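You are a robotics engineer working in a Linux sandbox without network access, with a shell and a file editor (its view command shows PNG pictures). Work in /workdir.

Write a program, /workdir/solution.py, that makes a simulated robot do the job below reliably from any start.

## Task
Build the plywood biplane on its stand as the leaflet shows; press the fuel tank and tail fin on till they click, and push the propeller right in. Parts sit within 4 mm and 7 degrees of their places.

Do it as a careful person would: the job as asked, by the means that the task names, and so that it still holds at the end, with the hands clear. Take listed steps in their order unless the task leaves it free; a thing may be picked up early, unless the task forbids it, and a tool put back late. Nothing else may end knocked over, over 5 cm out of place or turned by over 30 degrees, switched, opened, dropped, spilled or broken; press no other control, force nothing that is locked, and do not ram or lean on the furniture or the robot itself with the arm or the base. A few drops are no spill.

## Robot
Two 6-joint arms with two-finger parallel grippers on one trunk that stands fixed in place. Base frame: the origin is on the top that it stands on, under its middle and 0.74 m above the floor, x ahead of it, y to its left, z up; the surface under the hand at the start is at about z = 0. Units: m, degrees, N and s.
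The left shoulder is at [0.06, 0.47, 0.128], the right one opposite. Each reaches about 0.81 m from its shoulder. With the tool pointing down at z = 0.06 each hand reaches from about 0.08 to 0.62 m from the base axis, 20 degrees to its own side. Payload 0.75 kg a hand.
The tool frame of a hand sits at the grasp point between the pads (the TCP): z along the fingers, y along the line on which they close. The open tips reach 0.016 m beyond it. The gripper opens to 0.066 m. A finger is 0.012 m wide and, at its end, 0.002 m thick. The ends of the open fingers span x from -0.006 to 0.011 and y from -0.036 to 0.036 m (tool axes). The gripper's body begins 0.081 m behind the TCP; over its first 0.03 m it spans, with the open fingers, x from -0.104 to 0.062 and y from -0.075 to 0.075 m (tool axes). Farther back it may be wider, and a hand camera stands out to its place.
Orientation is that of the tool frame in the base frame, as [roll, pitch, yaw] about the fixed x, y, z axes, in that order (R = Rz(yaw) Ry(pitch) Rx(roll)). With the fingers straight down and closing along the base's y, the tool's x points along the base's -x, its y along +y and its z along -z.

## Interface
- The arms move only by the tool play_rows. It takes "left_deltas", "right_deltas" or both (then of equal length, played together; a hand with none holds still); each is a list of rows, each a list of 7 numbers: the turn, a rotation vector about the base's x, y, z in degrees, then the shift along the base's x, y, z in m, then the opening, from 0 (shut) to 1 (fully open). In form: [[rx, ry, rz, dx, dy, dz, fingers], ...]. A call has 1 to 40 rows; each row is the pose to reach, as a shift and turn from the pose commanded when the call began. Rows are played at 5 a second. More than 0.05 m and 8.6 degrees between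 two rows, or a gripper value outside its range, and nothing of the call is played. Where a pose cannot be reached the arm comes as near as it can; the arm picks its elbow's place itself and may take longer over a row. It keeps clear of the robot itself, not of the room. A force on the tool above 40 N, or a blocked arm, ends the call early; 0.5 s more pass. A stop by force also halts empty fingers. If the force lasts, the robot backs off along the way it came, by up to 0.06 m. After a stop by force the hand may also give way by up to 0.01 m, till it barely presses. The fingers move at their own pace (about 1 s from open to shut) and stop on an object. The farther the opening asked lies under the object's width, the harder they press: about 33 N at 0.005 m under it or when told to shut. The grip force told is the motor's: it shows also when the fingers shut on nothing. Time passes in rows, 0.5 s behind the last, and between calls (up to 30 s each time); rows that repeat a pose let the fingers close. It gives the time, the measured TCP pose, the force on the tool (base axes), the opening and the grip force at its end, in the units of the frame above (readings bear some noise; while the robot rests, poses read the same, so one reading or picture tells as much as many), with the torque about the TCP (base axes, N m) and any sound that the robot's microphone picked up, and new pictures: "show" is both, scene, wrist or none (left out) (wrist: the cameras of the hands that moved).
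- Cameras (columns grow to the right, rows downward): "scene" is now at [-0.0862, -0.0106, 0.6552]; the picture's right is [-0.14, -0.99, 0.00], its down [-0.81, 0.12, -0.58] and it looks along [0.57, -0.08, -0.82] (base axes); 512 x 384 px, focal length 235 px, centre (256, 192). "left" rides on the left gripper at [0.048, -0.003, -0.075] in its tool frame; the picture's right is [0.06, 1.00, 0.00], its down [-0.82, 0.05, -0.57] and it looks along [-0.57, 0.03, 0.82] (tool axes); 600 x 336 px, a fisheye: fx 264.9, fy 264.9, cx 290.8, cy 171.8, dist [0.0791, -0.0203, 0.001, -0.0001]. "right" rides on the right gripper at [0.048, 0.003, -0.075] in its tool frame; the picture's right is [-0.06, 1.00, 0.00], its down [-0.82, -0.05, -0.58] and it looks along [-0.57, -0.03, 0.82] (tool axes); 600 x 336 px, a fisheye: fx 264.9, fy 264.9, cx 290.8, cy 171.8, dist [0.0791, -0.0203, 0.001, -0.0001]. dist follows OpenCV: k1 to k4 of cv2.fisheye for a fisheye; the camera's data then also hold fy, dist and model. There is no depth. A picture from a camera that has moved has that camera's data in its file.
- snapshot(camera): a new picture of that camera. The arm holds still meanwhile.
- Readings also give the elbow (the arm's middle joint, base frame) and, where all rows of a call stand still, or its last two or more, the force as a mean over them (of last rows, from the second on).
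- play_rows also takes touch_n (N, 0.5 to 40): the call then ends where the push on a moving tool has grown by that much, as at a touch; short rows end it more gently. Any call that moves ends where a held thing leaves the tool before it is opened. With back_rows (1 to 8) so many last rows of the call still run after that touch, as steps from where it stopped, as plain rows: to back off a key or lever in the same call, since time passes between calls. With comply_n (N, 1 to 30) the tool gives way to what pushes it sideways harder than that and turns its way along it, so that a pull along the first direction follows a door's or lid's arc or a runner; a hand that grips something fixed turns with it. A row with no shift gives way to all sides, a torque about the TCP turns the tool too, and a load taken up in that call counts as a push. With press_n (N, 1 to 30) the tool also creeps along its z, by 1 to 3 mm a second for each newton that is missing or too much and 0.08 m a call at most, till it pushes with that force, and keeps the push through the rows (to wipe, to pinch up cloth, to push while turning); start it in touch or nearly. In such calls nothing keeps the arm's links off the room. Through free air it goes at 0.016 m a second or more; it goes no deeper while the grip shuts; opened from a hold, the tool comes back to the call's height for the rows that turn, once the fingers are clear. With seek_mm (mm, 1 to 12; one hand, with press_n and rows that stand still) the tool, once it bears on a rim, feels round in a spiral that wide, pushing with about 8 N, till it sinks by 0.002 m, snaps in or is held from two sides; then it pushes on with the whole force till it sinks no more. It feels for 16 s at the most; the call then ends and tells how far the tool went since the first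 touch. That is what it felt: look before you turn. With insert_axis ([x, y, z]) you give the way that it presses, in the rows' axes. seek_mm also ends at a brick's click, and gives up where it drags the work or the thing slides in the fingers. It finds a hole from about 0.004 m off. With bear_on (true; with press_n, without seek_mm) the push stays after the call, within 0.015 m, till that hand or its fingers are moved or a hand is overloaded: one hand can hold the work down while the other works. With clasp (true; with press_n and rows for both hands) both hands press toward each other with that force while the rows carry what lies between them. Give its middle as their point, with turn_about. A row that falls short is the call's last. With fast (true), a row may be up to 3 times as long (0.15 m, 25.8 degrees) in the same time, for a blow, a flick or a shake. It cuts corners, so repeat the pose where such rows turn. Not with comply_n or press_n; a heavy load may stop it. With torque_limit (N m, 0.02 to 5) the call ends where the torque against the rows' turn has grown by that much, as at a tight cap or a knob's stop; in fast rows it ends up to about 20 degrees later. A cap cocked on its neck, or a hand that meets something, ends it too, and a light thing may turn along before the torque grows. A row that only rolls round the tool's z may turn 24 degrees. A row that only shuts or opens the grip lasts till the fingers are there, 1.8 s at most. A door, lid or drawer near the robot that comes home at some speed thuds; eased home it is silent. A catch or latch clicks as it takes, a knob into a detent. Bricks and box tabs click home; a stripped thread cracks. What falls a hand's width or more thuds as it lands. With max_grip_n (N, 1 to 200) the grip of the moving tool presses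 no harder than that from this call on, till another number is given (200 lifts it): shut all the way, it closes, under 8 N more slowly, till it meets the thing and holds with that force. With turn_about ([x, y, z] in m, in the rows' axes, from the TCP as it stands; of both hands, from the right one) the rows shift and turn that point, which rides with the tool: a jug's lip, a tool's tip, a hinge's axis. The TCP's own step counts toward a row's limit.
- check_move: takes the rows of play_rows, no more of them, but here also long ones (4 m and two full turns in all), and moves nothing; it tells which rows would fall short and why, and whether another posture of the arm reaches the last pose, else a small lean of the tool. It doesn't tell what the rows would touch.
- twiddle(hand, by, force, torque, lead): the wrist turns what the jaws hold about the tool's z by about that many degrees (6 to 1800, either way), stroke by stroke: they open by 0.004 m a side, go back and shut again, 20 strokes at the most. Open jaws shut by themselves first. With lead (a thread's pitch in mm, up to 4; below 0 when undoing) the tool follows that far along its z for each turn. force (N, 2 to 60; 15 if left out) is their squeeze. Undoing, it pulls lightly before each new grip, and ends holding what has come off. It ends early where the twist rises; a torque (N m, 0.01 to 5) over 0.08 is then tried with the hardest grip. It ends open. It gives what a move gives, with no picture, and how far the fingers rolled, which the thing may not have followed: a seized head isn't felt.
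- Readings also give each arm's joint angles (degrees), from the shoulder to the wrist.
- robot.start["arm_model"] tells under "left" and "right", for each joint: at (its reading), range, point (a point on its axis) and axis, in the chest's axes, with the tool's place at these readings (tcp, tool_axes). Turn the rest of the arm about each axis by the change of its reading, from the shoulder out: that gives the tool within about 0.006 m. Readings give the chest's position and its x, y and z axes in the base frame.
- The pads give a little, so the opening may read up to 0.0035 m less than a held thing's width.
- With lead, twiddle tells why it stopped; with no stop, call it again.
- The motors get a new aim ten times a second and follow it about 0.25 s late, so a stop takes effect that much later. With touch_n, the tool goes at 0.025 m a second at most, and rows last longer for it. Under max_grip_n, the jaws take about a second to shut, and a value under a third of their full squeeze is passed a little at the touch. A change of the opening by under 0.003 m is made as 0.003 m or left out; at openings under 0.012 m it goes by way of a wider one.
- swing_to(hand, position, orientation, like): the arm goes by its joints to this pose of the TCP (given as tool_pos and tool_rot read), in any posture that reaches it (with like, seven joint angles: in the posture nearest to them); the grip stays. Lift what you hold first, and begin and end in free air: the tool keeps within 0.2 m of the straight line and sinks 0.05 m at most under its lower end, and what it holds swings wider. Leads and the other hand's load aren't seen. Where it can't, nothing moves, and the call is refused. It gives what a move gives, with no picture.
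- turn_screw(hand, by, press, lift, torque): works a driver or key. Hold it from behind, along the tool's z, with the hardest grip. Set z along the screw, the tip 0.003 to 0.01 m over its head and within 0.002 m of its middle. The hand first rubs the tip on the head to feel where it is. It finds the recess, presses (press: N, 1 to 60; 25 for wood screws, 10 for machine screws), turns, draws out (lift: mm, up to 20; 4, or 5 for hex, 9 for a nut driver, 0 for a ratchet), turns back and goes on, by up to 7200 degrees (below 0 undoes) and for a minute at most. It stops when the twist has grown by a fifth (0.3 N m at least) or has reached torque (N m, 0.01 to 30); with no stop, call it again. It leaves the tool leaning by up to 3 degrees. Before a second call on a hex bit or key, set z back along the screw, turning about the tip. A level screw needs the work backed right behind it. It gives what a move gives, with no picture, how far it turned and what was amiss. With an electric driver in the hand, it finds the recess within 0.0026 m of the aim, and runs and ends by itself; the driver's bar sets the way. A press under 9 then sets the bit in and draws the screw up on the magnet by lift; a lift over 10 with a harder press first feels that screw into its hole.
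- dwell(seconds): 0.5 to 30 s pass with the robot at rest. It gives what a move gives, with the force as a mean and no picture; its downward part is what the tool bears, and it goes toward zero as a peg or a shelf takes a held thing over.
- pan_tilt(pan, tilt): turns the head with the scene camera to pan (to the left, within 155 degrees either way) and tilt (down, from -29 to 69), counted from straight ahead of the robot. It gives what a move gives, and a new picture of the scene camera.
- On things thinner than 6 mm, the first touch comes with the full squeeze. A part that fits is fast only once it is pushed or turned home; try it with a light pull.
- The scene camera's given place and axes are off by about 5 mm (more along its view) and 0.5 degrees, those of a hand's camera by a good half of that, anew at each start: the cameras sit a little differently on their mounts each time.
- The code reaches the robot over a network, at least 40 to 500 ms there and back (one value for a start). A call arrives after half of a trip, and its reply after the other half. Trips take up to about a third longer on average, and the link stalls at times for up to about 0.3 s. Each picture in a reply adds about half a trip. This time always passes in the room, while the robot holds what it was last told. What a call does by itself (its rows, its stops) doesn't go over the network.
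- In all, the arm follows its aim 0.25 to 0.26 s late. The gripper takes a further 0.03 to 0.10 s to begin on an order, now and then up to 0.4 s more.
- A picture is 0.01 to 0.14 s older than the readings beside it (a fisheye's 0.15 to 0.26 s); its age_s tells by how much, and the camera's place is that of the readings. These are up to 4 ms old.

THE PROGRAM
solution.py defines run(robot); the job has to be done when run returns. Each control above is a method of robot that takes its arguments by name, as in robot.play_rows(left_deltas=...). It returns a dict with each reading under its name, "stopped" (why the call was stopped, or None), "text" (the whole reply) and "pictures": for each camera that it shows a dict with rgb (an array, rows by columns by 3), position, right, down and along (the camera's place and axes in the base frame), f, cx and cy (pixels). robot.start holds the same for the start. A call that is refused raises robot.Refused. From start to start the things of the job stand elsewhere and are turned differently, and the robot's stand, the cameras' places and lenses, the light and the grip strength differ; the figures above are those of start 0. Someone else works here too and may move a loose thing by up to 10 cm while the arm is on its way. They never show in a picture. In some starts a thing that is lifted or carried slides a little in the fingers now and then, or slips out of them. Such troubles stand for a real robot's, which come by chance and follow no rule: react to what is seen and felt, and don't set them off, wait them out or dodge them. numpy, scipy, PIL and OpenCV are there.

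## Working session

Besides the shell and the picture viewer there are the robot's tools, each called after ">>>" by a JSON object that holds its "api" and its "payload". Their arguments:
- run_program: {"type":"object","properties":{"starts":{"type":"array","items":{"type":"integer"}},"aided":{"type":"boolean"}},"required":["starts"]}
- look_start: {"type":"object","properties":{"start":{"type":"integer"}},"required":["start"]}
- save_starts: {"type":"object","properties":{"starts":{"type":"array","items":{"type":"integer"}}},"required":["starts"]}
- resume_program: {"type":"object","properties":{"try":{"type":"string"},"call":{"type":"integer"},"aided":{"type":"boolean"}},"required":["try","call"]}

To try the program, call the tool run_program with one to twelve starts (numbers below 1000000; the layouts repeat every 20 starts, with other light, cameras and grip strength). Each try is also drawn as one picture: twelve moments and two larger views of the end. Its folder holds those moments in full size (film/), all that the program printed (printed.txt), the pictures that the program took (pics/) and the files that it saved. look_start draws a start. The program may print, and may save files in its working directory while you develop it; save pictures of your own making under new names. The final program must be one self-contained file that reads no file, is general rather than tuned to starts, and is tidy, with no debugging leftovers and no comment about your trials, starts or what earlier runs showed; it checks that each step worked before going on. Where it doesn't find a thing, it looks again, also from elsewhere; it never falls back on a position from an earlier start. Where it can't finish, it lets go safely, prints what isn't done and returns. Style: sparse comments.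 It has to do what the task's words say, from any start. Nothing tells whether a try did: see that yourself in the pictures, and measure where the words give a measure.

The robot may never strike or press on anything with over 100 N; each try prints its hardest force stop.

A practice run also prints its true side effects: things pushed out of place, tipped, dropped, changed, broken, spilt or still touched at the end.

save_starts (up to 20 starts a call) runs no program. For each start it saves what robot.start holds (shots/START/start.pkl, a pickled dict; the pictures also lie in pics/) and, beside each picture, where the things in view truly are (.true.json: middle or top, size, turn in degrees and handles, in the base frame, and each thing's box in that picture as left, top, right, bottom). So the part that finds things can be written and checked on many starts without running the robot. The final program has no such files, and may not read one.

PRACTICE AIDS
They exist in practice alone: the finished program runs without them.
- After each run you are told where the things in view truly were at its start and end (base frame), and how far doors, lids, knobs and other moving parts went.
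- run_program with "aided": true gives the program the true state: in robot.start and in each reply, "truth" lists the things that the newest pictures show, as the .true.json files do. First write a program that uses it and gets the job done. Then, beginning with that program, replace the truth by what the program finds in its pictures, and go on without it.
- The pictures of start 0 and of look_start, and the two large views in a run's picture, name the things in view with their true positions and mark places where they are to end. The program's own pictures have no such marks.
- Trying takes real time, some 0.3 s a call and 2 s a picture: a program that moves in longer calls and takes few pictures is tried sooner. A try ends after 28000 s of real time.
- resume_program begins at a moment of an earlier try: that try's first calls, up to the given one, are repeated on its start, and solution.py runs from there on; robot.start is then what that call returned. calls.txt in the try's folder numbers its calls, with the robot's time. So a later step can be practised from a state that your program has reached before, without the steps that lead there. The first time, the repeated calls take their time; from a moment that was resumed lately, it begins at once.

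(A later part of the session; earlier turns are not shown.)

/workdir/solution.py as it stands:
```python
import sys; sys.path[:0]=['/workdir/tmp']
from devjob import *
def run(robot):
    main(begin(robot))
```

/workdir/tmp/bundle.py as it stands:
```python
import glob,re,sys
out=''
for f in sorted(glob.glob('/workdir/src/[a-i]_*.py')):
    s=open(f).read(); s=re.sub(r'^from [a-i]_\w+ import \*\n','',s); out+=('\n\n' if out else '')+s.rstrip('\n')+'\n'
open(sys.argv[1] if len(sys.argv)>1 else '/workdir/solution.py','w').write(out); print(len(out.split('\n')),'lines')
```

```bash
cd /workdir && python3 tmp/bundle.py && wc solution.py && sed -n 1,420p solution.py
```

```text
2463 lines
  2462  16062 127704 solution.py
"""Builds the plywood biplane on its stand.

The edges of known shapes are fitted to the pictures; one filter holds the poses of all things and the
errors of the arms. Grips, hand-overs and paths are planned on that model.
"""
import contextlib
import functools
import itertools

import cv2
import numpy as np
from scipy.spatial import ConvexHull
from scipy.spatial.transform import Rotation

MM, DEG = 1e-3, np.pi / 180
X, Y, Z = np.eye(3)
norm = np.linalg.norm


class Trouble(Exception):
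    pass


# ---------------------------------------------------------------- poses and arm kinematics

def rx(a):
    c, s = np.cos(a), np.sin(a)
    return np.array([[1, 0, 0], [0, c, -s], [0, s, c]])


def ry(a):
    c, s = np.cos(a), np.sin(a)
    return np.array([[c, 0, s], [0, 1, 0], [-s, 0, c]])


def rz(a):
    c, s = np.cos(a), np.sin(a)
    return np.array([[c, -s, 0], [s, c, 0], [0, 0, 1]])


def turn(w):
    return Rotation.from_rotvec(w).as_matrix()


def rotvec(R):
    return Rotation.from_matrix(R).as_rotvec()


def skew(v):
    return np.array([[0, -v[2], v[1]], [v[2], 0, -v[0]], [-v[1], v[0], 0]])


def unit(v):
    return v / (norm(v) + 1e-12)


def pose(R=None, p=(0, 0, 0)):
    T = np.eye(4)
    T[:3, 3] = p
    if R is not None:
        T[:3, :3] = R
    return T


def inv(T):
    return pose(T[:3, :3].T, -T[:3, 3] @ T[:3, :3])


def apply(T, p):
    return p @ T[:3, :3].T + T[:3, 3]


def shifted(T, d):
    return pose(T[:3, :3], T[:3, 3] + d)


def nudged(T, x):
    return pose(turn(x[3:]) @ T[:3, :3], T[:3, 3] + x[:3])


def between(A, B):
    """The shift and turn that lead from A to B."""
    return np.r_[B[:3, 3] - A[:3, 3], rotvec(B[:3, :3] @ A[:3, :3].T)]


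def about(p):
    """Takes a small shift and turn about p to the same motion about the origin."""
    A = np.eye(6)
    A[:3, 3:] = skew(p)
    return A


def spread(shift, angle):
    """A covariance from standard deviations in mm and degrees."""
    return np.diag(np.r_[np.ones(3) * shift * MM, np.ones(3) * angle * DEG] ** 2)


SHOULDER = {'left': np.array([.06, .47, .128]), 'right': np.array([.06, -.47, .128])}
UPPER_ARM, FOREARM, WRIST_TO_TCP = np.array([.05955, 0, .3]), .3, .1998
LOWEST, HIGHEST = np.array([-130, -75, 21, -165, 10, -165]) * DEG, np.array([130, 66, 160, 165, 120, 165]) * DEG
DOWN = np.diag([-1., 1, -1])


def chain(side, q):
    """The tool's pose, and a point on each joint's axis with its direction."""
    s = SHOULDER[side]
    R0 = rz(q[0])
    elbow = s + R0 @ ry(q[1]) @ UPPER_ARM
    R2 = R0 @ ry(q[1] + q[2])
    wrist = elbow + R2[:, 2] * FOREARM
    R4 = R2 @ rz(q[3]) @ ry(q[4])
    T = pose(R4 @ rz(q[5]), wrist + R4[:, 2] * WRIST_TO_TCP)
    return T, np.array([s, s, elbow, wrist, wrist, wrist]), np.array([Z, R0[:, 1], R0[:, 1], R2[:, 2], R4[:, 1], R4[:, 2]])


def fk(side, q):
    return chain(side, q)[0]


def ik(side, T):
    """Joint angles for a pose; beyond its reach the arm is stretched."""
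    d = T[:3, 3] - T[:3, 2] * WRIST_TO_TCP - SHOULDER[side]
    upper, offset = norm(UPPER_ARM), np.arctan2(UPPER_ARM[0], UPPER_ARM[2])
    bend = np.arccos(min(max((d @ d - upper ** 2 - FOREARM ** 2) / (2 * upper * FOREARM), -1), 1))
    q0 = np.arctan2(d[1], d[0])
    q1 = np.arctan2(np.hypot(d[0], d[1]), d[2]) - np.arctan2(FOREARM * np.sin(bend), upper + FOREARM * np.cos(bend)) - offset
    M = (rz(q0) @ ry(q1 + bend + offset)).T @ T[:3, :3]
    return np.array([q0, q1, bend + offset, np.arctan2(M[1, 2], M[0, 2]),
                     np.arctan2(np.hypot(M[0, 2], M[1, 2]), M[2, 2]), np.arctan2(M[2, 1], -M[2, 0])])


def gravity_torques(side, q):
    T, points, axes = chain(side, q)
    masses = [(1, .9, points[1] * .25 + points[2] * .75), (2, .7, points[2] * .4 + points[3] * .6),
              (5, .8, points[3] + T[:3, 2] * .09 - T[:3, 0] * .01)]
    return sum((np.cross(c - points, -9.81 * m * Z) * axes).sum(1) * (np.arange(6) <= j) for j, m, c in masses)


# ---------------------------------------------------------------- shapes

# name: colour when lit from above beside the mat's, and the range of its shades
COLOURS = {'mat': ((109, 135, 112), .45, 1.35), 'edge': ((128, 86, 56), .3, 1.6), 'ply': ((208, 182, 138), .33, 1.5),
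           'grey': ((165, 157, 150), .5, 1.45), 'green': ((112, 175, 104), .35, 1.4), 'yellow': ((212, 159, 48), .55, 1.5),
           'red': ((159, 53, 42), .4, 1.5), 'white': ((232, 224, 212), .42, 1.5), 'blue': ((74, 118, 172), .25, 1.5),
           'dark': ((66, 61, 58), .15, 1.6), 'brass': ((150, 112, 45), .3, 1.8), 'blade': ((170, 105, 59), .35, 1.8)}
MATERIALS = list(COLOURS)
MAT, DARK, GREY, WHITE = map(MATERIALS.index, ('mat', 'dark', 'grey', 'white'))


class Prism:
    """An outline with holes (in mm), drawn out along an axis. Quiet ones only hide and block."""

    def __init__(self, axis, lo, hi, rings, cap, side='edge', quiet=False):
        self.order = {'x': [1, 2, 0], 'y': [0, 2, 1], 'z': [0, 1, 2]}[axis]
        self.back, self.quiet, self.rings = np.argsort(self.order), quiet, []
        for k, ring in enumerate(rings):
            p = np.array(ring, float) * MM
            area = np.sum(p[:, 0] * np.roll(p[:, 1], -1) - p[:, 1] * np.roll(p[:, 0], -1))
            self.rings.append(p if (area > 0) == (k == 0) else p[::-1])
        self.a = np.vstack(self.rings)
        self.e = np.vstack([np.roll(p, -1, 0) - p for p in self.rings])
        self.n = np.c_[self.e[:, ::-1] * [1, -1] / norm(self.e, axis=1)[:, None], np.zeros(len(self.e))]
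        self.span = np.array([[*self.a.min(0), lo * MM], [*self.a.max(0), hi * MM]])
        self.box = self.span[:, self.back]
        self.normals = np.vstack([self.n, -Z, Z])[:, self.back]
        self.materials = np.array([MATERIALS.index(m) for m in [side] * len(self.n) + [cap] * 2])

    def inside(self, p):
        y = p[:, 1:2] - self.a[:, 1]
        crossed = (y >= 0) != (y >= self.e[:, 1])
        return (crossed & (p[:, :1] < self.a[:, 0] + y * self.e[:, 0] / (self.e[:, 1] + 1e-15))).sum(1) % 2 == 1

    def hit(self, o, d):
        """Distance and face for rays from o along d."""
        o, d = o[self.order], d[:, self.order] + 1e-12
        near, far = np.sort((self.span[:, 2:] - o[2]) / d[:, 2], axis=0)
        w = self.a - o[:2]
        facing = d[:, :1] * self.e[:, 1] - d[:, 1:2] * self.e[:, 0] + 1e-18
        t = (w[:, 0] * self.e[:, 1] - w[:, 1] * self.e[:, 0]) / facing
        u = (w[:, 0] * d[:, 1:2] - w[:, 1] * d[:, :1]) / facing
        t[(facing > 0) | (u < 0) | (u > 1) | (t < np.maximum(near, 0)[:, None]) | (t > far[:, None])] = np.inf
        cap = (near > 0) & self.inside(o[:2] + d[:, :2] * near[:, None])
        return np.where(cap, near, t.min(1)), np.where(cap, len(self.n) + (d[:, 2] < 0), t.argmin(1))

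    def distance(self, p):
        p = p[:, self.order]
        w = p[:, None, :2] - self.a
        u = np.clip((w * self.e).sum(2) / (self.e ** 2).sum(1), 0, 1)
        flat = np.sqrt(((w - u[..., None] * self.e) ** 2).sum(2).min(1)) * np.where(self.inside(p), -1, 1)
        along = np.maximum(self.span[0, 2] - p[:, 2], p[:, 2] - self.span[1, 2])
        return np.hypot(np.maximum(flat, 0), np.maximum(along, 0)) + np.minimum(np.maximum(flat, along), 0)

    def edges(self):
        """Rows of start, end and the normals of the two faces that meet there."""
        rows, k, (lo, hi) = [], 0, self.span[:, 2]
        for ring in self.rings:
            n = self.n[k:k + len(ring)]
            k += len(ring)
            for i, (p, q) in enumerate(zip(ring, np.roll(ring, -1, 0))):
                rows += [[[*p, lo], [*q, lo], n[i], -Z], [[*p, hi], [*q, hi], n[i], Z], [[*p, lo], [*p, hi], n[i], n[i - 1]]]
        return np.array(rows)[:, :, self.back]


class Hull:
    """The convex body round some points (in mm)."""

    def __init__(self, points, material, quiet=True):
        self.hull, self.quiet = ConvexHull(np.array(points, float) * MM), quiet
        planes = np.unique(self.hull.equations.round(7), axis=0)
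        self.normals, self.offsets = planes[:, :3], planes[:, 3]
        self.materials = np.full(len(planes), MATERIALS.index(material))
        self.box = np.array([self.hull.min_bound, self.hull.max_bound])

    def hit(self, o, d):
        facing = d @ self.normals.T + 1e-15
        t = -(self.normals @ o + self.offsets) / facing
        enter, leave = np.where(facing < 0, t, -np.inf), np.where(facing > 0, t, np.inf).min(1)
        near = enter.max(1)
        return np.where((near > 0) & (near < leave), near, np.inf), enter.argmax(1)

    def distance(self, p):
        return (p @ self.normals.T + self.offsets).max(1)

    def edges(self):
        h, n = self.hull, self.hull.equations[:, :3]
        return np.array([[*h.points[np.delete(h.simplices[i], k)], n[i], n[j]]
                         for i, row in enumerate(h.neighbors) for k, j in enumerate(row) if i < j and n[i] @ n[j] < .9999])


def along_edges(lines, step):
    length = norm(lines[:, 1] - lines[:, 0], axis=1)
    count = np.maximum(np.round(length / step), 1).astype(int)
    which = np.repeat(np.arange(len(count)), count)
    u = np.concatenate([(np.arange(c) + .5) / c for c in count])[:, None]
    return which, lines[which, 0] * (1 - u) + lines[which, 1] * u, (length / count)[which]


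class Shape:
    def __init__(self, *pieces, step=4 * MM):
        self.pieces = pieces
        self.boxes = np.array([p.box for p in pieces])
        self.lo, self.hi = self.boxes[:, 0].min(0), self.boxes[:, 1].max(0)
        self.mid, self.radius = (self.lo + self.hi) / 2, norm(self.hi - self.lo) / 2
        self.materials, self.area = np.unique(np.concatenate([p.materials for p in pieces])), np.prod(np.sort(self.hi - self.lo)[1:])
        lines = np.vstack([p.edges() for p in pieces])
        self.corners = np.unique(lines[:, :2].reshape(-1, 3), axis=0)
        self.skin = np.vstack([self.corners, along_edges(lines[norm(lines[:, 1] - lines[:, 0], axis=1) > step * 1.2], step)[1]])
        shown = np.concatenate([np.full(len(p.edges()), not p.quiet) for p in pieces])
        self.lines = lines[shown] if shown.any() else lines[:1]
        self.line, self.p, self.gap = along_edges(self.lines, 1.2 * MM)
        a, b, self.n1, self.n2 = self.lines[self.line].transpose(1, 0, 2)
        self.t = (b - a) / norm(b - a, axis=1)[:, None]
        self.crease = (self.n1 * self.n2).sum(1) < .75

    def nearest(self, p, limit):
        """The least distance of the points, if it is under the limit."""
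        p = p[((p > self.lo - limit) & (p < self.hi + limit)).all(1)]
        for piece in self.pieces if len(p) else ():
            near = p[((p > piece.box[0] - max(limit, 0)) & (p < piece.box[1] + max(limit, 0))).all(1)]
            if len(near):
                limit = min(limit, piece.distance(near).min())
        return limit


def gap(first, second, limit):
    """The least distance between two lists of (shape, pose), if it is under the limit."""
    for a, A in first:
        centre = apply(A, a.mid)
        for b, B in second:
            local = (centre - B[:3, 3]) @ B[:3, :3]
            if norm(np.maximum(np.maximum(b.lo - local, local - b.hi), 0)) < a.radius + limit:
                M = inv(B) @ A
                limit = a.nearest(apply(inv(M), b.skin), b.nearest(apply(M, a.skin), limit))
    return limit


def cast(bodies, o, d, floor=True):
    """First hits of rays on (shape, pose) pairs or the table: distance, body, material, normal."""
    t = np.where((d[:, 2] < -1e-3) & floor, -o[2] / np.minimum(d[:, 2], -1e-3), 9.)
    body, material, normal = np.full(len(d), -1), np.full(len(d), MAT), np.tile(Z, (len(d), 1))
    for i, (shape, T) in enumerate(bodies):
        c = apply(T, shape.mid) - o
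        some = np.flatnonzero(c @ c - np.maximum(d @ c, 0) ** 2 < shape.radius ** 2)
        if not len(some):
            continue
        start, way = (o - T[:3, 3]) @ T[:3, :3], d[some] @ T[:3, :3]
        over = np.ascontiguousarray(1 / (way.T + 1e-12))
        for piece in shape.pieces:
            t0, t1 = (piece.box - start)[..., None] * over
            k = np.flatnonzero(np.maximum(np.minimum(t0, t1).max(0), 0) < np.minimum(np.maximum(t0, t1).min(0), t[some]) + 1e-9)
            if len(k):
                far, f = piece.hit(start, way[k])
                first = far < t[some[k]]
                k, f = some[k[first]], f[first]
                t[k], body[k] = far[first], i
                material[k], normal[k] = piece.materials[f], piece.normals[f] @ T[:3, :3].T
    return t, body, material, normal


# ---------------------------------------------------------------- the kit (mm; x along the span, y to the tail, z up)

def rect(w, h, x=0, y=0):
    return [(x - w / 2, y - h / 2), (x + w / 2, y - h / 2), (x + w / 2, y + h / 2), (x - w / 2, y + h / 2)]


def rounded(w, h, r, y=0, steps=3):
    return [(sx * (w / 2 - r) + r * np.cos(a), y + sy * (h / 2 - r) + r * np.sin(a))
            for k, (sx, sy) in enumerate([(1, 1), (-1, 1), (-1, -1), (1, -1)]) for a in (k + np.arange(steps + 1) / steps) * np.pi / 2]


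def disc(r, steps, y):
    return [(r * np.cos(a), y + r * np.sin(a)) for a in np.arange(steps) * 2 * np.pi / steps]


def mirrored(half):
    return half + [(-x, y) for x, y in half[::-1] if x]


def tab(a, b, top):
    return [(a, top - 1.25), (a + 1.25, top), (b - 1.25, top), (b, top - 1.25)]


def block(x, y, z, material='dark'):
    return Hull([(a, b, c) for a in x for b in y for c in z], material)


def wing(span, chord, corner, colour):
    slots = [rect(SLOT, 20), rect(SLOT, 26, 78), rect(SLOT, 26, -78)]
    return Shape(Prism('z', 0, 6, [rounded(span, chord, corner), *slots], colour))


def leaflet(margin):
    front = -96 - margin / 4
    return Shape(Prism('x', -210 - margin, 210 + margin, [[(front, 0), (96, 0), (70, 265), (front + 156, 265)]], 'white', 'white'), step=15 * MM)


def finger(sign):
    blade = [(x, sign * y, z) for x, y, z in [(-.9, 0, 16), (8.9, 0, 16), (8.9, 2, 16), (-.9, 2, 16),
                                              (-19.6, 5.2, -37), (20.8, 5.2, -37), (20.8, 20.4, -37), (-19.6, 20.4, -37)]]
    knuckle = [(x, sign * y, z) for x, z in [(-19, -37), (22, -37), (29, -43), (30, -52), (25, -60), (22, -82), (-22, -82), (-26, -58)] for y in (5.5, 24)]
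    shape = Shape(Hull(blade, 'dark', quiet=False), Hull(knuckle, 'dark'))
    shape.crease[:] = False
    return shape


SLOT = 6.3
BLADE = [(0, 0), (5, 1.35), (8.3, 4), (22, 2), (38, 5), (42, 10), (38, 15), (22, 18), (8.3, 16), (5, 18.65), (0, 20)]
SHAPES = {
    'stand': Shape(Prism('z', 1.8, 20, [rounded(124, 184, 14), rect(24.2, SLOT, 0, -26)], 'green'),
                   Prism('x', -6, 6, [[(60, 20), (82, 20), (77, 82), (65, 82)]], 'green')),
    'wing board': Shape(Prism('z', 0, 16, [rounded(260, 200, 6)], 'grey'),
                        *[block((x - 4, x + 4), y, (16, 25), 'ply')
                          for xs, y in (((-55, 55), (48, 88)), ((-55, 55), (-23, 13)), ((-92, -52), (-89, -63))) for x in xs]),
    'fuselage board': Shape(Prism('z', 0, 16, [rounded(250, 190, 6), rect(24, 6, -66, -48), rect(6, 26, 16.5, -46), rect(6, 26, 54.5, -46)], 'grey'),
                            Prism('x', 76, 90, [[(-40, 16), (-20, 16), (-20, 50), (-26, 50), (-26, 40), (-34, 40), (-34, 50), (-40, 50)]], 'ply', quiet=True),
                            block((93, 105), (-36, -24), (16, 33), 'ply'), block((-54, -34), (49, 55), (16, 29), 'ply'),
                            block((45, 61), (44, 60), (16, 33), 'ply')),
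    'leaflet': leaflet(16),
    'undercarriage': Shape(
        Prism('y', -3, 3, [mirrored([(12, 0), (12, 12), (17, 12), (17, 23), (38, 23), (38, 33), (13.4, 46)]), [(-15.4, 31), (15.4, 31), (0, 40.3)]], 'ply'),
        Prism('z', 46, 52, [rounded(30, 36, 3.2, steps=2)], 'ply'),
        Prism('x', -3, 3, [[(-10, 52), *tab(-10, 10, 71), (10, 52)]], 'ply'),
        *[Prism('x', x, x + 6, [disc(15, 20, 28)], 'dark', 'dark') for x in (38, -44)],
        *[Prism('x', x, x + 2, [disc(5, 8, 28)], 'red', quiet=True) for x in (44, -46)]),
    'lower wing': wing(204, 42, 17, 'yellow'),
    'upper wing': wing(240, 48, 20.5, 'red'),
    'fuselage': Shape(
        Prism('x', -9.25, 9.25, [[(-83.5, 28.7), (-72.8, 34.7), (-2.9, 34.7), (1.1, 25.7), (17.1, 25.7), (21.1, 32.7), (49.2, 25.7), (83.2, 25.7),
                                  (83.2, 16), (58, 16), (1.5, 0), (-61.5, 0), (-74.8, 2), (-83.5, 9.8)]], 'red'),
        Prism('x', -3, 3, [[(-50.5, 34.7), (-45, 51.9), (-38.9, 51.9), *tab(-38.9, -18.9, 70), (-18.9, 51.9), (-12.8, 51.9), (-7.2, 34.7)]], 'ply'),
        Prism('x', -3, 3, [[(60.1, 25.7), *tab(60.1, 76.1, 43.7), (76.1, 25.7)]], 'ply')),
    'strut': Shape(Prism('x', -3, 3, [mirrored([(11.8, 0), (13, 1.2), (13, 6), (18, 6), (18, 16.5), (6, 32), (18, 47.5), (18, 58), (13, 58), (13, 62.8), (11.8, 64)]),
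                                      [(-10, 51.8), (10, 51.8), (0, 37)], [(-10, 12.2), (10, 12.2), (0, 27)]], 'ply')),
    'tailplane': Shape(Prism('z', 0, 6, [mirrored([(9.2, -17), (40, -1), (44, 7), (40, 17)]), rect(SLOT, 16)], 'yellow')),
    'tank': Shape(Prism('z', 0, 12.8, [rounded(20, 36, 6.5), rect(SLOT, 20)], 'blue', 'blue')),
    'fin': Shape(Prism('z', 0, 12.9, [rounded(16, 28, 3, -1.2, 2), rect(SLOT, 16, 0, -1.2)], 'white', 'white'),
                 Prism('x', -3, 3, [[(-13.9, 12.9), (1.9, 41), (10.9, 42.8), (15.8, 35.8), (12.7, 12.9)]], 'white', 'white')),
    'propeller': Shape(Prism('y', -11.5, -5.5, [mirrored(BLADE)], 'blade', 'blade'), Prism('y', -5.5, 17, [disc(2.8, 12, 10)], 'brass', 'brass'),
                       Hull([(x, y, z) for r, y in ((8, -11.5), (7, -14), (3, -17.5)) for x, z in disc(r, 10, 10)], 'red')),
}
FINGERS, PAD = (finger(1), finger(-1)), np.array([4, 0, 12]) * MM
PALM = Shape(block((-26, 26), (-76, 76), (-112, -81)), block((-30, 30), (-30, 30), (-200, -112)),
             block((-105, -26), (-26, 26), (-135, -72)), block((26, 63), (-14, 14), (-95, -76)), step=8 * MM)


# ---------------------------------------------------------------- pictures

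def tones(rgb):
    v = np.log(rgb + 8.)
    return np.stack([v[..., 0] - v[..., 1], v[..., 2] - v[..., 1], v.mean(-1)], -1)


LEVELS = tones(np.stack(np.meshgrid(*[((np.arange(40) + .5) / 2.5) ** 2] * 3, indexing='ij'), -1).reshape(-1, 3)).astype(np.float32)


def colour_table(mat):
    """How unlike each colour is to each material, in a light that gives the mat this colour.

    A second table also allows for warm shade and strong glare.
    """
    def unlike(shades):
        cost = np.inf
        for t in tones(np.minimum(shades, 255)).astype(np.float32):
            chroma = .045 + .085 * np.hypot(t[0], t[1]) + 2 * np.exp(-t[2])
            bleached = 7 * max(1 - abs(t[0] / tones(mat)[0]) / .7, 0) * (not strict)
            cost = np.minimum(cost, (LEVELS - t) ** 2 @ np.float32([chroma ** -2, chroma ** -2, .16 ** -2]) + bleached)
        return cost / 2

    strict, odd = [], []
    for colour, darkest, brightest in COLOURS.values():
        shades = np.outer(np.geomspace(darkest, brightest, 9), np.array(colour) * mat / COLOURS['mat'][0])
        sheen = np.maximum(shades.max(1, keepdims=True) - 230, 0) * .45 + shades.mean(1, keepdims=True) * .1
        odd.append(unlike(np.vstack([shades[:-1] * [.7, .6, .42], shades[-2] + np.outer((60, 95, 130), (.9, 1, 1.2))])) + 1.5)
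        strict.append(unlike(np.vstack([shades, shades + sheen])))
    return np.transpose(strict), np.minimum(strict, odd).T


class Picture:
    def __init__(self, data, camera):
        self.camera, self.lens = camera, data.get('dist')
```

```bash
cd /workdir && sed -n 420,900p solution.py
```

```text
        self.camera, self.lens = camera, data.get('dist')
        self.f, self.c = data['f'], np.array([data['cx'], data['cy']]) - .5
        self.image = cv2.GaussianBlur(np.asarray(data['rgb'], np.float32), (0, 0), .7)
        self.size = np.array(self.image.shape[1::-1])
        some = self.image[::3, ::3].reshape(-1, 3)
        tone, centre = tones(some), tones(camera.mat)
        for width in (.15, .09, .07):
            mat = (norm(tone[:, :2] - centre[:2], axis=1) < width) & (tone[:, 0] < -.08) & (tone[:, 2] > 4)
            centre = np.median(tone[mat], 0) if mat.any() else centre
        # A small patch of mat may lie in shadow, and says little about the light.
        trust, mat = min(4 * mat.mean(), 1), np.percentile(some[mat], 60, axis=0) if mat.sum() > 800 else camera.mat
        camera.level = camera.level or mat[1]
        mat = mat * (camera.level / mat[1]) ** (1 - trust)
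        if camera.table is None or abs(np.log(mat / camera.mat)).max() > .12:
            camera.mat, camera.table = mat, colour_table(mat)
        self.table, self.lenient = camera.table

    def bend(self, a):
        return a * np.polyval([*self.lens[::-1], 1], a * a)

    def project(self, p):
        if self.lens is None:
            return p[..., :2] / np.maximum(p[..., 2:], 1e-3) * self.f + self.c
        r = np.hypot(p[..., 0], p[..., 1]) + 1e-12
        return p[..., :2] * (self.f * self.bend(np.minimum(np.arctan2(r, p[..., 2]), 1.7)) / r)[..., None] + self.c

    def rays(self, uv):
        v = (uv - self.c) / self.f
        r, angles = norm(v, axis=-1) + 1e-12, np.linspace(0, 1.7, 400)
        a = np.arctan(r) if self.lens is None else np.interp(r, self.bend(angles), angles)
        return np.concatenate([v * (np.sin(a) / r)[..., None], np.cos(a)[..., None]], -1)

    def within(self, uv, rim=4):
        inside = ((uv > rim) & (uv < self.size - 1 - rim)).all(-1)
        return inside if self.lens is None else inside & (norm(uv - self.c, axis=-1) < 285)

    def sample(self, uv):
        flat = uv.reshape(len(uv), -1, 2).astype(np.float32)
        return cv2.remap(self.image, flat[..., 0], flat[..., 1], cv2.INTER_LINEAR, borderMode=cv2.BORDER_REPLICATE).reshape(*uv.shape[:-1], 3)

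    @staticmethod
    def index(rgb):
        return (np.sqrt(rgb) * 2.5).astype(int) @ [1600, 40, 1]


class Outline:
    """Points on the edges of a thing that the camera should see, and the edges that the picture has near them."""

    def __init__(self, picture, view, own, others, centre, spacing=4.):
        bodies, eye, rows = own + others, view[:3, 3], []
        for i, (s, T) in enumerate(own):
            v = (eye - T[:3, 3]) @ T[:3, :3] - s.p
            first, second = (v * s.n1).sum(1) > 0, (v * s.n2).sum(1) > 0
            k = np.flatnonzero((first != second) | (first & s.crease))
            M = inv(view) @ T
            p = apply(M, s.p[k])
            uv, depth = picture.project(p), norm(p, axis=1)
            t = (picture.project(p + 1e-4 * s.t[k] @ M[:3, :3].T) - uv) * 1e4
            scale = norm(t, axis=1) + 1e-9
            run = np.floor(np.cumsum(scale * s.gap[k]) / spacing)
            m = picture.within(uv) & (p[:, 2] > .005) & (np.diff(run, prepend=0) > 0) & (scale * depth > .25 * picture.f)
            rows.append((p[m], uv[m], (t / scale[:, None])[m], depth[m], s.line[k[m]] + 1000 * i))
        p, uv, t, depth, line = (np.concatenate(c) for c in zip(*rows))
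        n = t[:, ::-1] * [1, -1]
        probes = picture.rays(uv[:, None] + n[:, None] * np.array([-2.6, -.15, .15, 2.6])[:, None]).reshape(-1, 3)
        far, body, material, normal = (a.reshape(len(p), 4, *a.shape[1:]) for a in cast(bodies, eye, probes @ view[:3, :3].T))
        mine = (body >= 0) & (body < len(own))

        def alike(a, b):
            return (material[:, a] == material[:, b]) & ((normal[:, a] * normal[:, b]).sum(1) > .75)

        m = (far[:, 1:3].min(1) > depth - .8 * MM) & mine[:, 1:3].any(1) & ~alike(1, 2) & ~alike(0, 3)
        m &= ~((material == DARK) & ~mine & (far < depth[:, None])).any(1)
        self.picture, self.count = picture, m.sum()
        self.uv, self.n, self.t, self.depth, self.line = uv[m], n[m], t[m], depth[m], line[m]
        self.material, self.up, self.mine = material[m][:, ::3], normal[m][:, ::3, 2], mine[m][:, ::3]
        self.clean = (alike(0, 1) & alike(2, 3))[m]
        self.plain = (self.material[:, 0] != self.material[:, 1]) | (abs(self.up[:, 0] - self.up[:, 1]) > .5)
        slope = np.stack([((picture.project(p[m] + 1e-5 * a) - self.uv) * self.n).sum(1) * 1e5 for a in view[:3, :3]], 1)
        self.slope = np.c_[slope, np.cross(apply(view, p[m]) - centre, slope)]

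    def search(self, reach):
        s = np.arange(-reach - 2.5, reach + 2.6, .5)
        uv = self.uv[:, None, None] + self.n[:, None, None] * s[:, None, None] + self.t[:, None, None] * np.array([-1.2, 0, 1.2])[:, None]
        rgb = self.picture.sample(uv).mean(2)
        step = rgb[:, 6:-2] - rgb[:, 2:-6]
        size = norm(step, axis=2)
        contrast = size / np.sqrt(rgb[:, 4:-4].mean(2) + 20)
        index, floor = Picture.index(rgb), np.where(self.mine, .1, .4)
        worth = contrast ** 2 / (contrast ** 2 + 1.)
        for side, cut in enumerate((slice(0, -8), slice(8, None))):
            unlike = self.picture.lenient[index[:, cut], self.material[:, side, None]]
            worth = worth * (floor[:, side, None] + (1 - floor[:, side, None]) / (1 + (unlike / 4) ** 2))
        light = np.log(np.array([np.mean(c[0]) for c in COLOURS.values()])[self.material] * (.55 + .45 * np.maximum(self.up, 0))) @ [-1, 1]
        worth = np.where(step.sum(2) * light[:, None] < -.4 * abs(step.sum(2)), worth * .3, worth)
        a, b, c = size[:, :-2], size[:, 1:-1], size[:, 2:]
        worth = np.where((b >= a) & (b > c), worth[:, 1:-1], 0)
        place = s[5:-5] + .25 * np.clip((a - c) / np.minimum(a - 2 * b + c, -1e-6), -1, 1)
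        best = np.argsort(-worth, axis=1)[:, :2 + int(reach / 6)]
        self.worth, self.place = np.take_along_axis(worth, best, 1), np.take_along_axis(place, best, 1)
        crowd = np.bincount(self.line)[self.line]
        self.weight = np.where(self.clean, 1, .2) / (.3 ** 2 + crowd * (.15 ** 2 + (.07 * MM * self.picture.f / self.depth) ** 2))
        self.vote = np.where(self.clean, 1, .4) * np.where(self.plain, 1, .3)

    def pull(self, motions, radius):
        """For each trial motion and point: how well it finds an edge, and where."""
        w = self.worth * np.exp(-.5 * ((self.place - (motions @ self.slope.T)[..., None]) / radius) ** 2)
        return w.sum(-1), (w * self.place).sum(-1) / (w.sum(-1) + 1e-9)

    def equations(self, motions, radius):
        found, place = self.pull(motions, radius)
        w = found / (found + .15) * (self.weight if radius < 1.5 else self.vote * min(1, 60 / self.count) / radius ** 2)
        weighted = w[:, None] * self.slope.T
        return weighted @ self.slope, (weighted @ place[..., None])[..., 0]

    def support(self, motions, radius=1.):
        found = self.pull(motions, radius)[0]
        return np.minimum(found / .5, 1) @ self.vote / self.vote.sum()


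class Fit:
    """The pose near the expected one at which a thing's edges lie best on the picture's."""

    def __init__(self, picture, own, others, centre, cov):
        view, stiff = picture.camera.pose(), np.linalg.inv(cov)
        noise = np.random.default_rng(0).normal(size=(150, 6)) @ np.linalg.cholesky(cov).T
        self.motion, self.support, self.score, self.count, self.information = np.zeros(6), 0, 0, 0, np.zeros((6, 6))
        for narrowing in (1, .3, .08, .02):
            M = nudged(pose(p=centre), self.motion) @ pose(p=-centre)
            edges = Outline(picture, view, [(s, M @ T) for s, T in own], others, centre + self.motion[:3])
            if edges.count < 12:
                self.support = self.score = self.count = 0
                return
            sigma = narrowing * np.sqrt(((edges.slope @ cov) * edges.slope).sum(1).mean())
            edges.search(np.clip(round(3 * sigma), 3, 45))
            trials = np.vstack([np.zeros(6), noise[:int(min(150, 6 * sigma ** 2))] * narrowing * 1.2])
            for radius in [*np.geomspace(max(sigma / 2.5, 1.6), 1.6, 2 + int(min(sigma / 2, 4))), 1.1, .9]:
                H, b = edges.equations(trials, radius)
                trials = np.linalg.solve(H + stiff, (b - stiff @ self.motion)[..., None])[..., 0]
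                total = trials + self.motion
                score = edges.support(trials, radius) - .15 / min(edges.count, 60) * ((total @ stiff) * total).sum(1)
                keep = np.argsort(-score)[:max(4, len(trials) // 2)]
                trials, H, score = trials[keep], H[keep], score[keep]
            self.motion, self.information, self.count = self.motion + trials[0], H[0], edges.count
            self.support, self.score = edges.support(trials[:1])[0], score[0]
            if abs(edges.slope @ trials[0]).max() < 2.5:
                return


# ---------------------------------------------------------------- what is known of the room

class Thing:
    """Something with an uncertain pose on its parent."""

    def __init__(self, world, name, T, cov, parent=None):
        self.world, self.name, self.T, self.parent = world, name, T, parent
        self.shape, self.at = SHAPES.get(name), world.add(self, cov)
        self.fit, self.seen, self.found = None, False, True

    def pose(self):
        return self.T if self.parent is None else self.parent.pose() @ self.T

    def centre(self):
        return apply(self.pose(), self.shape.mid)

    def bodies(self):
        return [(self.shape, self.pose())] if self.shape and self.known() else []

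    def known(self):
        return self.found and (self.parent is None or self.parent.known())

    def on(self, other):
        return self.parent is not None and (self.parent is other or self.parent.on(other))

    def marks(self, camera):
        """The bodies whose edges this camera is to follow."""
        return self.bodies() if self.name != 'leaflet' else []

    def frame(self):
        return about(self.pose()[:3, 3]) @ np.kron(np.eye(2), np.eye(3) if self.parent is None else self.parent.pose()[:3, :3])

    def jacobian(self):
        J = np.zeros((6, len(self.world.cov))) if self.parent is None else self.parent.jacobian()
        J[:, self.at] += self.frame()
        return J

    def correct(self, x):
        self.T = nudged(self.T, x)

    def loosen(self, cov, frame=None):
        """Adds uncertainty that is given in the axes of a frame and about its origin."""
        frame = self.pose() if frame is None else frame
        A = np.linalg.solve(self.frame(), about(frame[:3, 3]) @ np.kron(np.eye(2), frame[:3, :3]))
        self.world.cov[self.at, self.at] += A @ cov @ A.T

    def doubt(self):
        """How it may have moved unnoticed: a covariance and its frame."""
        if self.parent is None:
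            loose = self.shape.radius < .1 or self.name.endswith('wing')
            return spread(np.array([3, 3, 1 if loose else .01]), np.array([2, 2, 4] if loose else [.02, .02, 1.5])), pose(p=self.pose()[:3, 3])
        if self.parent.shape is None:
            return spread(np.array([1.5, .5, 1.5]), np.array([1.5, 4, 1.5])), self.parent.pose() @ pose(p=PAD)
        return spread(1.5, 2 + 3 * Y * (self.name == 'propeller')), self.pose()

    def reset(self, T, cov, parent=None):
        self.T, self.parent, P = T, parent, self.world.cov
        P[self.at], P[:, self.at] = 0, 0
        P[self.at, self.at] = cov

    def relax(self, T, cov, keep):
        """Forgets part of what is known of how it lies within its play round T."""
        self.T, P = nudged(T, keep * between(T, self.T)), self.world.cov
        P[self.at] *= keep
        P[:, self.at] *= keep
        P[self.at, self.at] += (1 - keep ** 2) * cov

    def attach(self, parent, relabel=np.eye(4)):
        T, J, F = self.pose() @ relabel, self.jacobian(), np.eye(len(self.world.cov))
        self.T, self.parent = T if parent is None else inv(parent.pose()) @ T, parent
        F[self.at] = np.linalg.solve(self.frame(), J if parent is None else J - parent.jacobian())
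        self.world.cov = F @ self.world.cov @ F.T


class Camera(Thing):
    mat, table, level = np.array(COLOURS['mat'][0], float), None, None

    @staticmethod
    def stated(data):
        U, _, V = np.linalg.svd(np.array([data['right'], data['down'], data['along']], float).T)
        return pose(U @ V, data['position'])


class World:
    def __init__(self):
        self.things, self.cov, self.mat = [], np.zeros((0, 0)), np.array([[-.02, -.62], [.67, .56]])

    def add(self, thing, cov):
        n = len(self.cov)
        self.cov = np.pad(self.cov, (0, len(cov)))
        self.cov[n:, n:] = cov
        self.things.append(thing)
        return slice(n, n + len(cov))

    def bodies(self, *without):
        return [b for t in self.things if t not in without for b in t.bodies()]

    def correct(self, x):
        for thing in self.things:
            thing.correct(x[thing.at])

    def relation(self, thing, other, point):
        """How the errors move one thing against another, about a point."""
        return about(-point) @ (thing.jacobian() - other.jacobian())

    def constrain(self, G, error, cov):
        gain = self.cov @ G.T @ np.linalg.inv(G @ self.cov @ G.T + cov)
        self.correct(gain @ error)
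        self.cov = self.cov - gain @ G @ self.cov

    def observe(self, picture, focus=()):
        """Fits the things in view one by one, the surest first, and then all together."""
        camera, queue, seen = picture.camera, [], []
        for thing in self.things:
            thing.fit, thing.seen = None, False
            own = thing.marks(camera)
            if own:
                p = np.vstack([apply(inv(camera.pose()) @ T, s.skin[::3]) for s, T in own])
                uv = picture.project(p)
                uv = uv[picture.within(uv, -15) & (p[:, 2] > 0)]
                extent = np.ptp(uv, axis=0).mean() if len(uv) > 4 else 0
                if extent > (8 if thing in focus else 28):
                    queue.append((thing is not camera.parent, thing in focus and thing.shape.radius < .08, -extent, len(queue), thing))
        before, moved = self.cov.copy(), np.zeros(len(self.cov))

        def parts(thing):
            own = thing.marks(camera)
            centre = np.mean([apply(T, s.mid) for s, T in own], 0)
            return own, self.bodies(thing), centre, self.relation(thing, camera, centre)

        for *_, thing in sorted(queue):
            own, others, centre, G = parts(thing)
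            S = G @ self.cov @ G.T + spread(.03, .02)
            fit = Fit(picture, own, others, centre, S)
            for scale, enough in ((1, .93), (9, .65)) if thing in focus else ():
                if fit.support > enough:
                    break
                calm, (cov, frame) = self.cov.copy(), thing.doubt()
                thing.loosen(cov * scale, frame)
                wider = G @ self.cov @ G.T + spread(.03, .02)
                second = Fit(picture, own, others, centre, wider)
                if second.score > max(fit.score + .05, .5) and second.count > .6 * fit.count:
                    fit, S, before = second, wider, before + self.cov - calm
                else:
                    self.cov = calm
            thing.fit, thing.seen = fit, fit.support > (.45 if thing in focus else .55)
            if thing.seen:
                gain = self.cov @ G.T @ np.linalg.inv(S)
                self.correct(gain @ fit.motion)
                moved += gain @ fit.motion
                self.cov = self.cov - gain @ (S - np.linalg.inv(np.linalg.inv(S) + fit.information / 3)) @ gain.T
                seen.append(thing)
        rows = []
        for thing in seen:
            own, others, centre, G = parts(thing)
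            edges = Outline(picture, camera.pose(), own, others, centre, 3.)
            if edges.count > 10:
                edges.search(3)
                rows.append((edges, G))
        x, gain = np.zeros(len(before)), np.eye(len(before))
        for radius in (1.2, 1., .8, .8):
            H, b = np.zeros_like(before), np.zeros_like(x)
            for edges, G in rows:
                Hk, bk = edges.equations((G @ x)[None], radius)
                H, b = H + G.T @ Hk[0] @ G, b + G.T @ bk[0]
            gain = np.linalg.inv(np.eye(len(x)) + before @ H)
            x = gain @ (before @ b - moved)
        self.correct(x)
        self.cov = (gain @ before + before @ gain.T) / 2


# ---------------------------------------------------------------- arms

OFFSET = np.array([.8, .5, .5, 1.2, 1., 4.]) * DEG
YIELD = np.array([.001, .06, .08, .4, .4, .001]) * DEG
PLAY = np.array([.08, .07, .1, .2, .2, .3]) * DEG


class Arm(Thing):
    """An arm, with what its joints are off by: always, under their load, and just now."""

    def __init__(self, world, side, reply):
        self.side, self.error, self.q, self.held, self.grip, self.looks = side, np.zeros(18), None, None, None, 0
        super().__init__(world, side, None, np.diag(np.r_[OFFSET, YIELD, PLAY] ** 2))
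        self.read(reply)
        self.camera = Camera(world, 'camera', inv(self.tool) @ Camera.stated(reply['pictures'][side]), spread(3.2, .35), self)

    def read(self, reply):
        self.tool = pose(Rotation.from_euler('xyz', reply[self.side + '_tool_rot'], degrees=True).as_matrix(), reply[self.side + '_tool_pos'])
        self.width, self.joints = reply[self.side + '_width'], list(reply[self.side + '_joint angles'])
        q, P = ik(self.side, self.tool), self.world.cov
        if self.q is not None:
            keep, k = np.exp(-abs(q - self.q) / (4 * DEG) - norm(q - self.q) / (30 * DEG)), np.arange(12, 18) + self.at.start
            self.error[12:] *= keep
            P[k] *= keep[:, None]
            P[:, k] *= keep
            P[k, k] += (1 - keep ** 2) * PLAY ** 2
        self.q, self.load = q, gravity_torques(self.side, q)
        self.correct(0)

    def correct(self, x):
        self.error += x
        self.bias = self.error[:6] + self.error[6:12] * self.load + self.error[12:]
        self.T, self.points, self.axes = chain(self.side, self.q + self.bias)

    def jacobian(self):
        J, joints = np.zeros((6, len(self.world.cov))), np.c_[np.cross(self.points, self.axes), self.axes].T
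        J[:, self.at] = np.c_[joints, joints * self.load, joints]
        return J

    def bodies(self):
        return hand(self.T, self.width)

    def empty(self):
        return self.held is None or self.width < self.grip.width - 4.5 * MM

    def marks(self, camera):
        return self.bodies()[:2] if camera is self.camera and self.looks < 3 and self.width > .06 else []


def hand(T, width):
    return [(FINGERS[0], shifted(T, T[:3, 1] * width / 2)), (FINGERS[1], shifted(T, -T[:3, 1] * width / 2)), (PALM, T)]


# ---------------------------------------------------------------- moving

WIDEST, FRONT = .066, .65
SAG = np.array([0, -.1, -.15, -.5, -.39, 0]) * DEG
STOPS = np.array([[-174, -103, 3, -174, -125, -174], [174, 69.5, 177, 174, 125.5, 174]]) * DEG
FRICTION = np.array([.3, .6, .5, .25, .25, .35]) * DEG
STIFFNESS = np.array([43, 170, 170, 40, 30, 11])
SIGNS = np.array(np.meshgrid(1, *[[1, -1]] * 5)).reshape(6, -1).T
PARKED = {side: np.array([yaw, -8, 97, 0, 91, yaw]) * DEG for side, yaw in (('left', -28), ('right', 28))}
POLE = Shape(Hull([(x - .4 * z * .3, y, z) for x, y in disc(52, 8, 0) for z in (0, 600)], 'grey'), step=30 * MM)
FOOT = Shape(Prism('z', 0, 22, [disc(108, 8, 0)], 'dark', 'dark', True), Prism('z', 0, 190, [disc(72, 8, 0)], 'dark', 'dark', True), step=30 * MM)
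FEET = [(FOOT, pose(p=s * [1, 1, 0])) for s in SHOULDER.values()]
# The robot refuses to take a hand into this zone round either foot.
GUARD = Shape(Prism('z', 0, 108, [disc(116, 16, 0)], 'dark', 'dark', True), step=30 * MM)
FIXTURES, GUARDS = FEET + [(POLE, pose())], [(GUARD, T) for _, T in FEET]


def limbs(side, q):
    """Centres of balls, 45 mm in radius, along the arm."""
    T, points, _ = chain(side, q)
    u, upper = np.linspace(0, 1, 7)[:, None], rz(q[0]) @ ry(q[1]) @ (UPPER_ARM * Z)
    return np.vstack([points[1] + upper * u[3:], points[2] + (points[3] - points[2]) * u, points[3] + T[:3, 2] * .05])


def reachable(q, slack=0.):
    return bool((q > LOWEST - slack).all() and (q < HIGHEST + slack).all())


class Route:
    """Finds joint angles from where an arm is to a goal that keep clear of everything."""

    OFF = [(0, 0), (.03, 0), (0, .04), (.07, 0), (.04, .06), (.12, 0), (.08, .1), (.19, 0)]

    def __init__(self, rig, arm, goal):
        self.rig, self.arm, self.start, self.goal = rig, arm, arm.q + arm.bias, goal
        self.obstacles, self.load = rig.world.bodies(arm, arm.held), arm.held and (arm.held.shape, arm.held.T)
        self.ends = [(fk(arm.side, q), self.room(q, .02)) for q in (self.start, goal)]
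        self.trees = [[self.start]], [[goal]]

    def room(self, q, limit):
        return self.rig.room(self.arm, q, self.obstacles, limit, load=self.load, partner=self.rig.other(self.arm).q)

    def steps(self, nodes, fineness=1):
        path = []
        for a, b in zip(nodes, nodes[1:]):
            d = between(fk(self.arm.side, a), fk(self.arm.side, b))
            n = int(fineness * max(norm(d[:3]) / .02, abs(b - a).max() / (4 * DEG))) + 1
            path += [a + (b - a) * (k + 1) / n for k in range(n)]
        return path

    def free(self, nodes, margin):
        """Whether a way keeps the margin, or near its ends about as much room as there is there."""
        for fineness in (1, 3):
            for q in np.random.default_rng(0).permutation(self.steps(nodes, fineness)):
                T = fk(self.arm.side, q)
                need = min(margin, *(g - 2 * MM + 6 * margin * max(norm(between(E, T) * [1, 1, 1, .1, .1, .1]) - .025, 0) for E, g in self.ends))
                if self.room(q, need + MM) < need:
                    return False
        return True

    def away(self, q, up, back):
        moved = ik(self.arm.side, shifted(fk(self.arm.side, q) @ pose(p=-back * Z), up * Z))
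        return moved if reachable(moved) and abs(moved - q).max() < 50 * DEG else q - np.array([0, 2.2, -.7, 0, 0, 0]) * (up + back)

    def plain(self):
        """Ways that step up or back at both ends; where there is little room, those that don't come last."""
        def cost(pair):
            return np.sum(pair) + sum(g < .01 and not any(step) for step, (_, g) in zip(pair, self.ends))

        vias = [(cost(pair), pair, []) for pair in itertools.product(self.OFF, self.OFF)]
        vias += [(cost((step, step)) + .5, (step, step), [PARKED[self.arm.side]]) for step in self.OFF]
        for _, (first, last), middle in sorted(vias, key=lambda via: via[0]):
            nodes = [self.away(self.start, *first), *middle, self.away(self.goal, *last)]
            if all(reachable(q, 8 * DEG) for q in nodes):
                yield [self.start, *nodes, self.goal]

    def explored(self, margin, rounds):
        """Grows a tree of free moves from each end till their nearest branches can be linked."""
        rng = self.rig.rng
        for k in range(rounds):
            tree = self.trees[k % 2]
            base = self.away(tree[rng.integers(len(tree))][-1], *rng.uniform(0, .06, 2) * rng.integers(2))
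            q = np.clip(base + rng.normal(size=6) * [.3, .3, .4, .4, .4, .7] * rng.uniform(.1, 1), LOWEST, HIGHEST)
            branch = min(tree, key=lambda b: norm(b[-1] - q))
            if self.free([branch[-1], q], margin):
                tree.append(branch + [q])
                out, back = (min(t, key=lambda b: norm(b[-1] - q)) for t in self.trees)
                if self.free([out[-1], back[-1]], margin):
                    nodes = out + back[::-1]
                    for i in range(len(nodes) - 3, 1, -1):
                        if self.free([nodes[i - 1], nodes[i + 1]], margin):
                            del nodes[i]
                    return nodes

    def path(self):
        """The way in steps: long ones where there is room to spare, else short ones with a halt at each corner."""
        for margin, rounds in ((.025, 100), (.012, 300), (.004, 1500)):
            nodes = next((way for way in self.plain() if self.free(way, margin)), None) or self.explored(margin, rounds)
            if nodes:
                path = self.steps(nodes if margin > .02 else np.repeat(nodes, 2, axis=0))
                return path[:3] + path[3:-4:1 + (margin > .02)] + path[3:][-4:] + path[-1:] * 2
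        raise Trouble('no free way for the %s arm' % self.arm.side)


class Rig:
    def __init__(self, robot):
        self.robot, self.world, self.wall, self.clicks, self.boldness = robot, World(), .565, 0, 0
        self.rng = np.random.default_rng(0)
```

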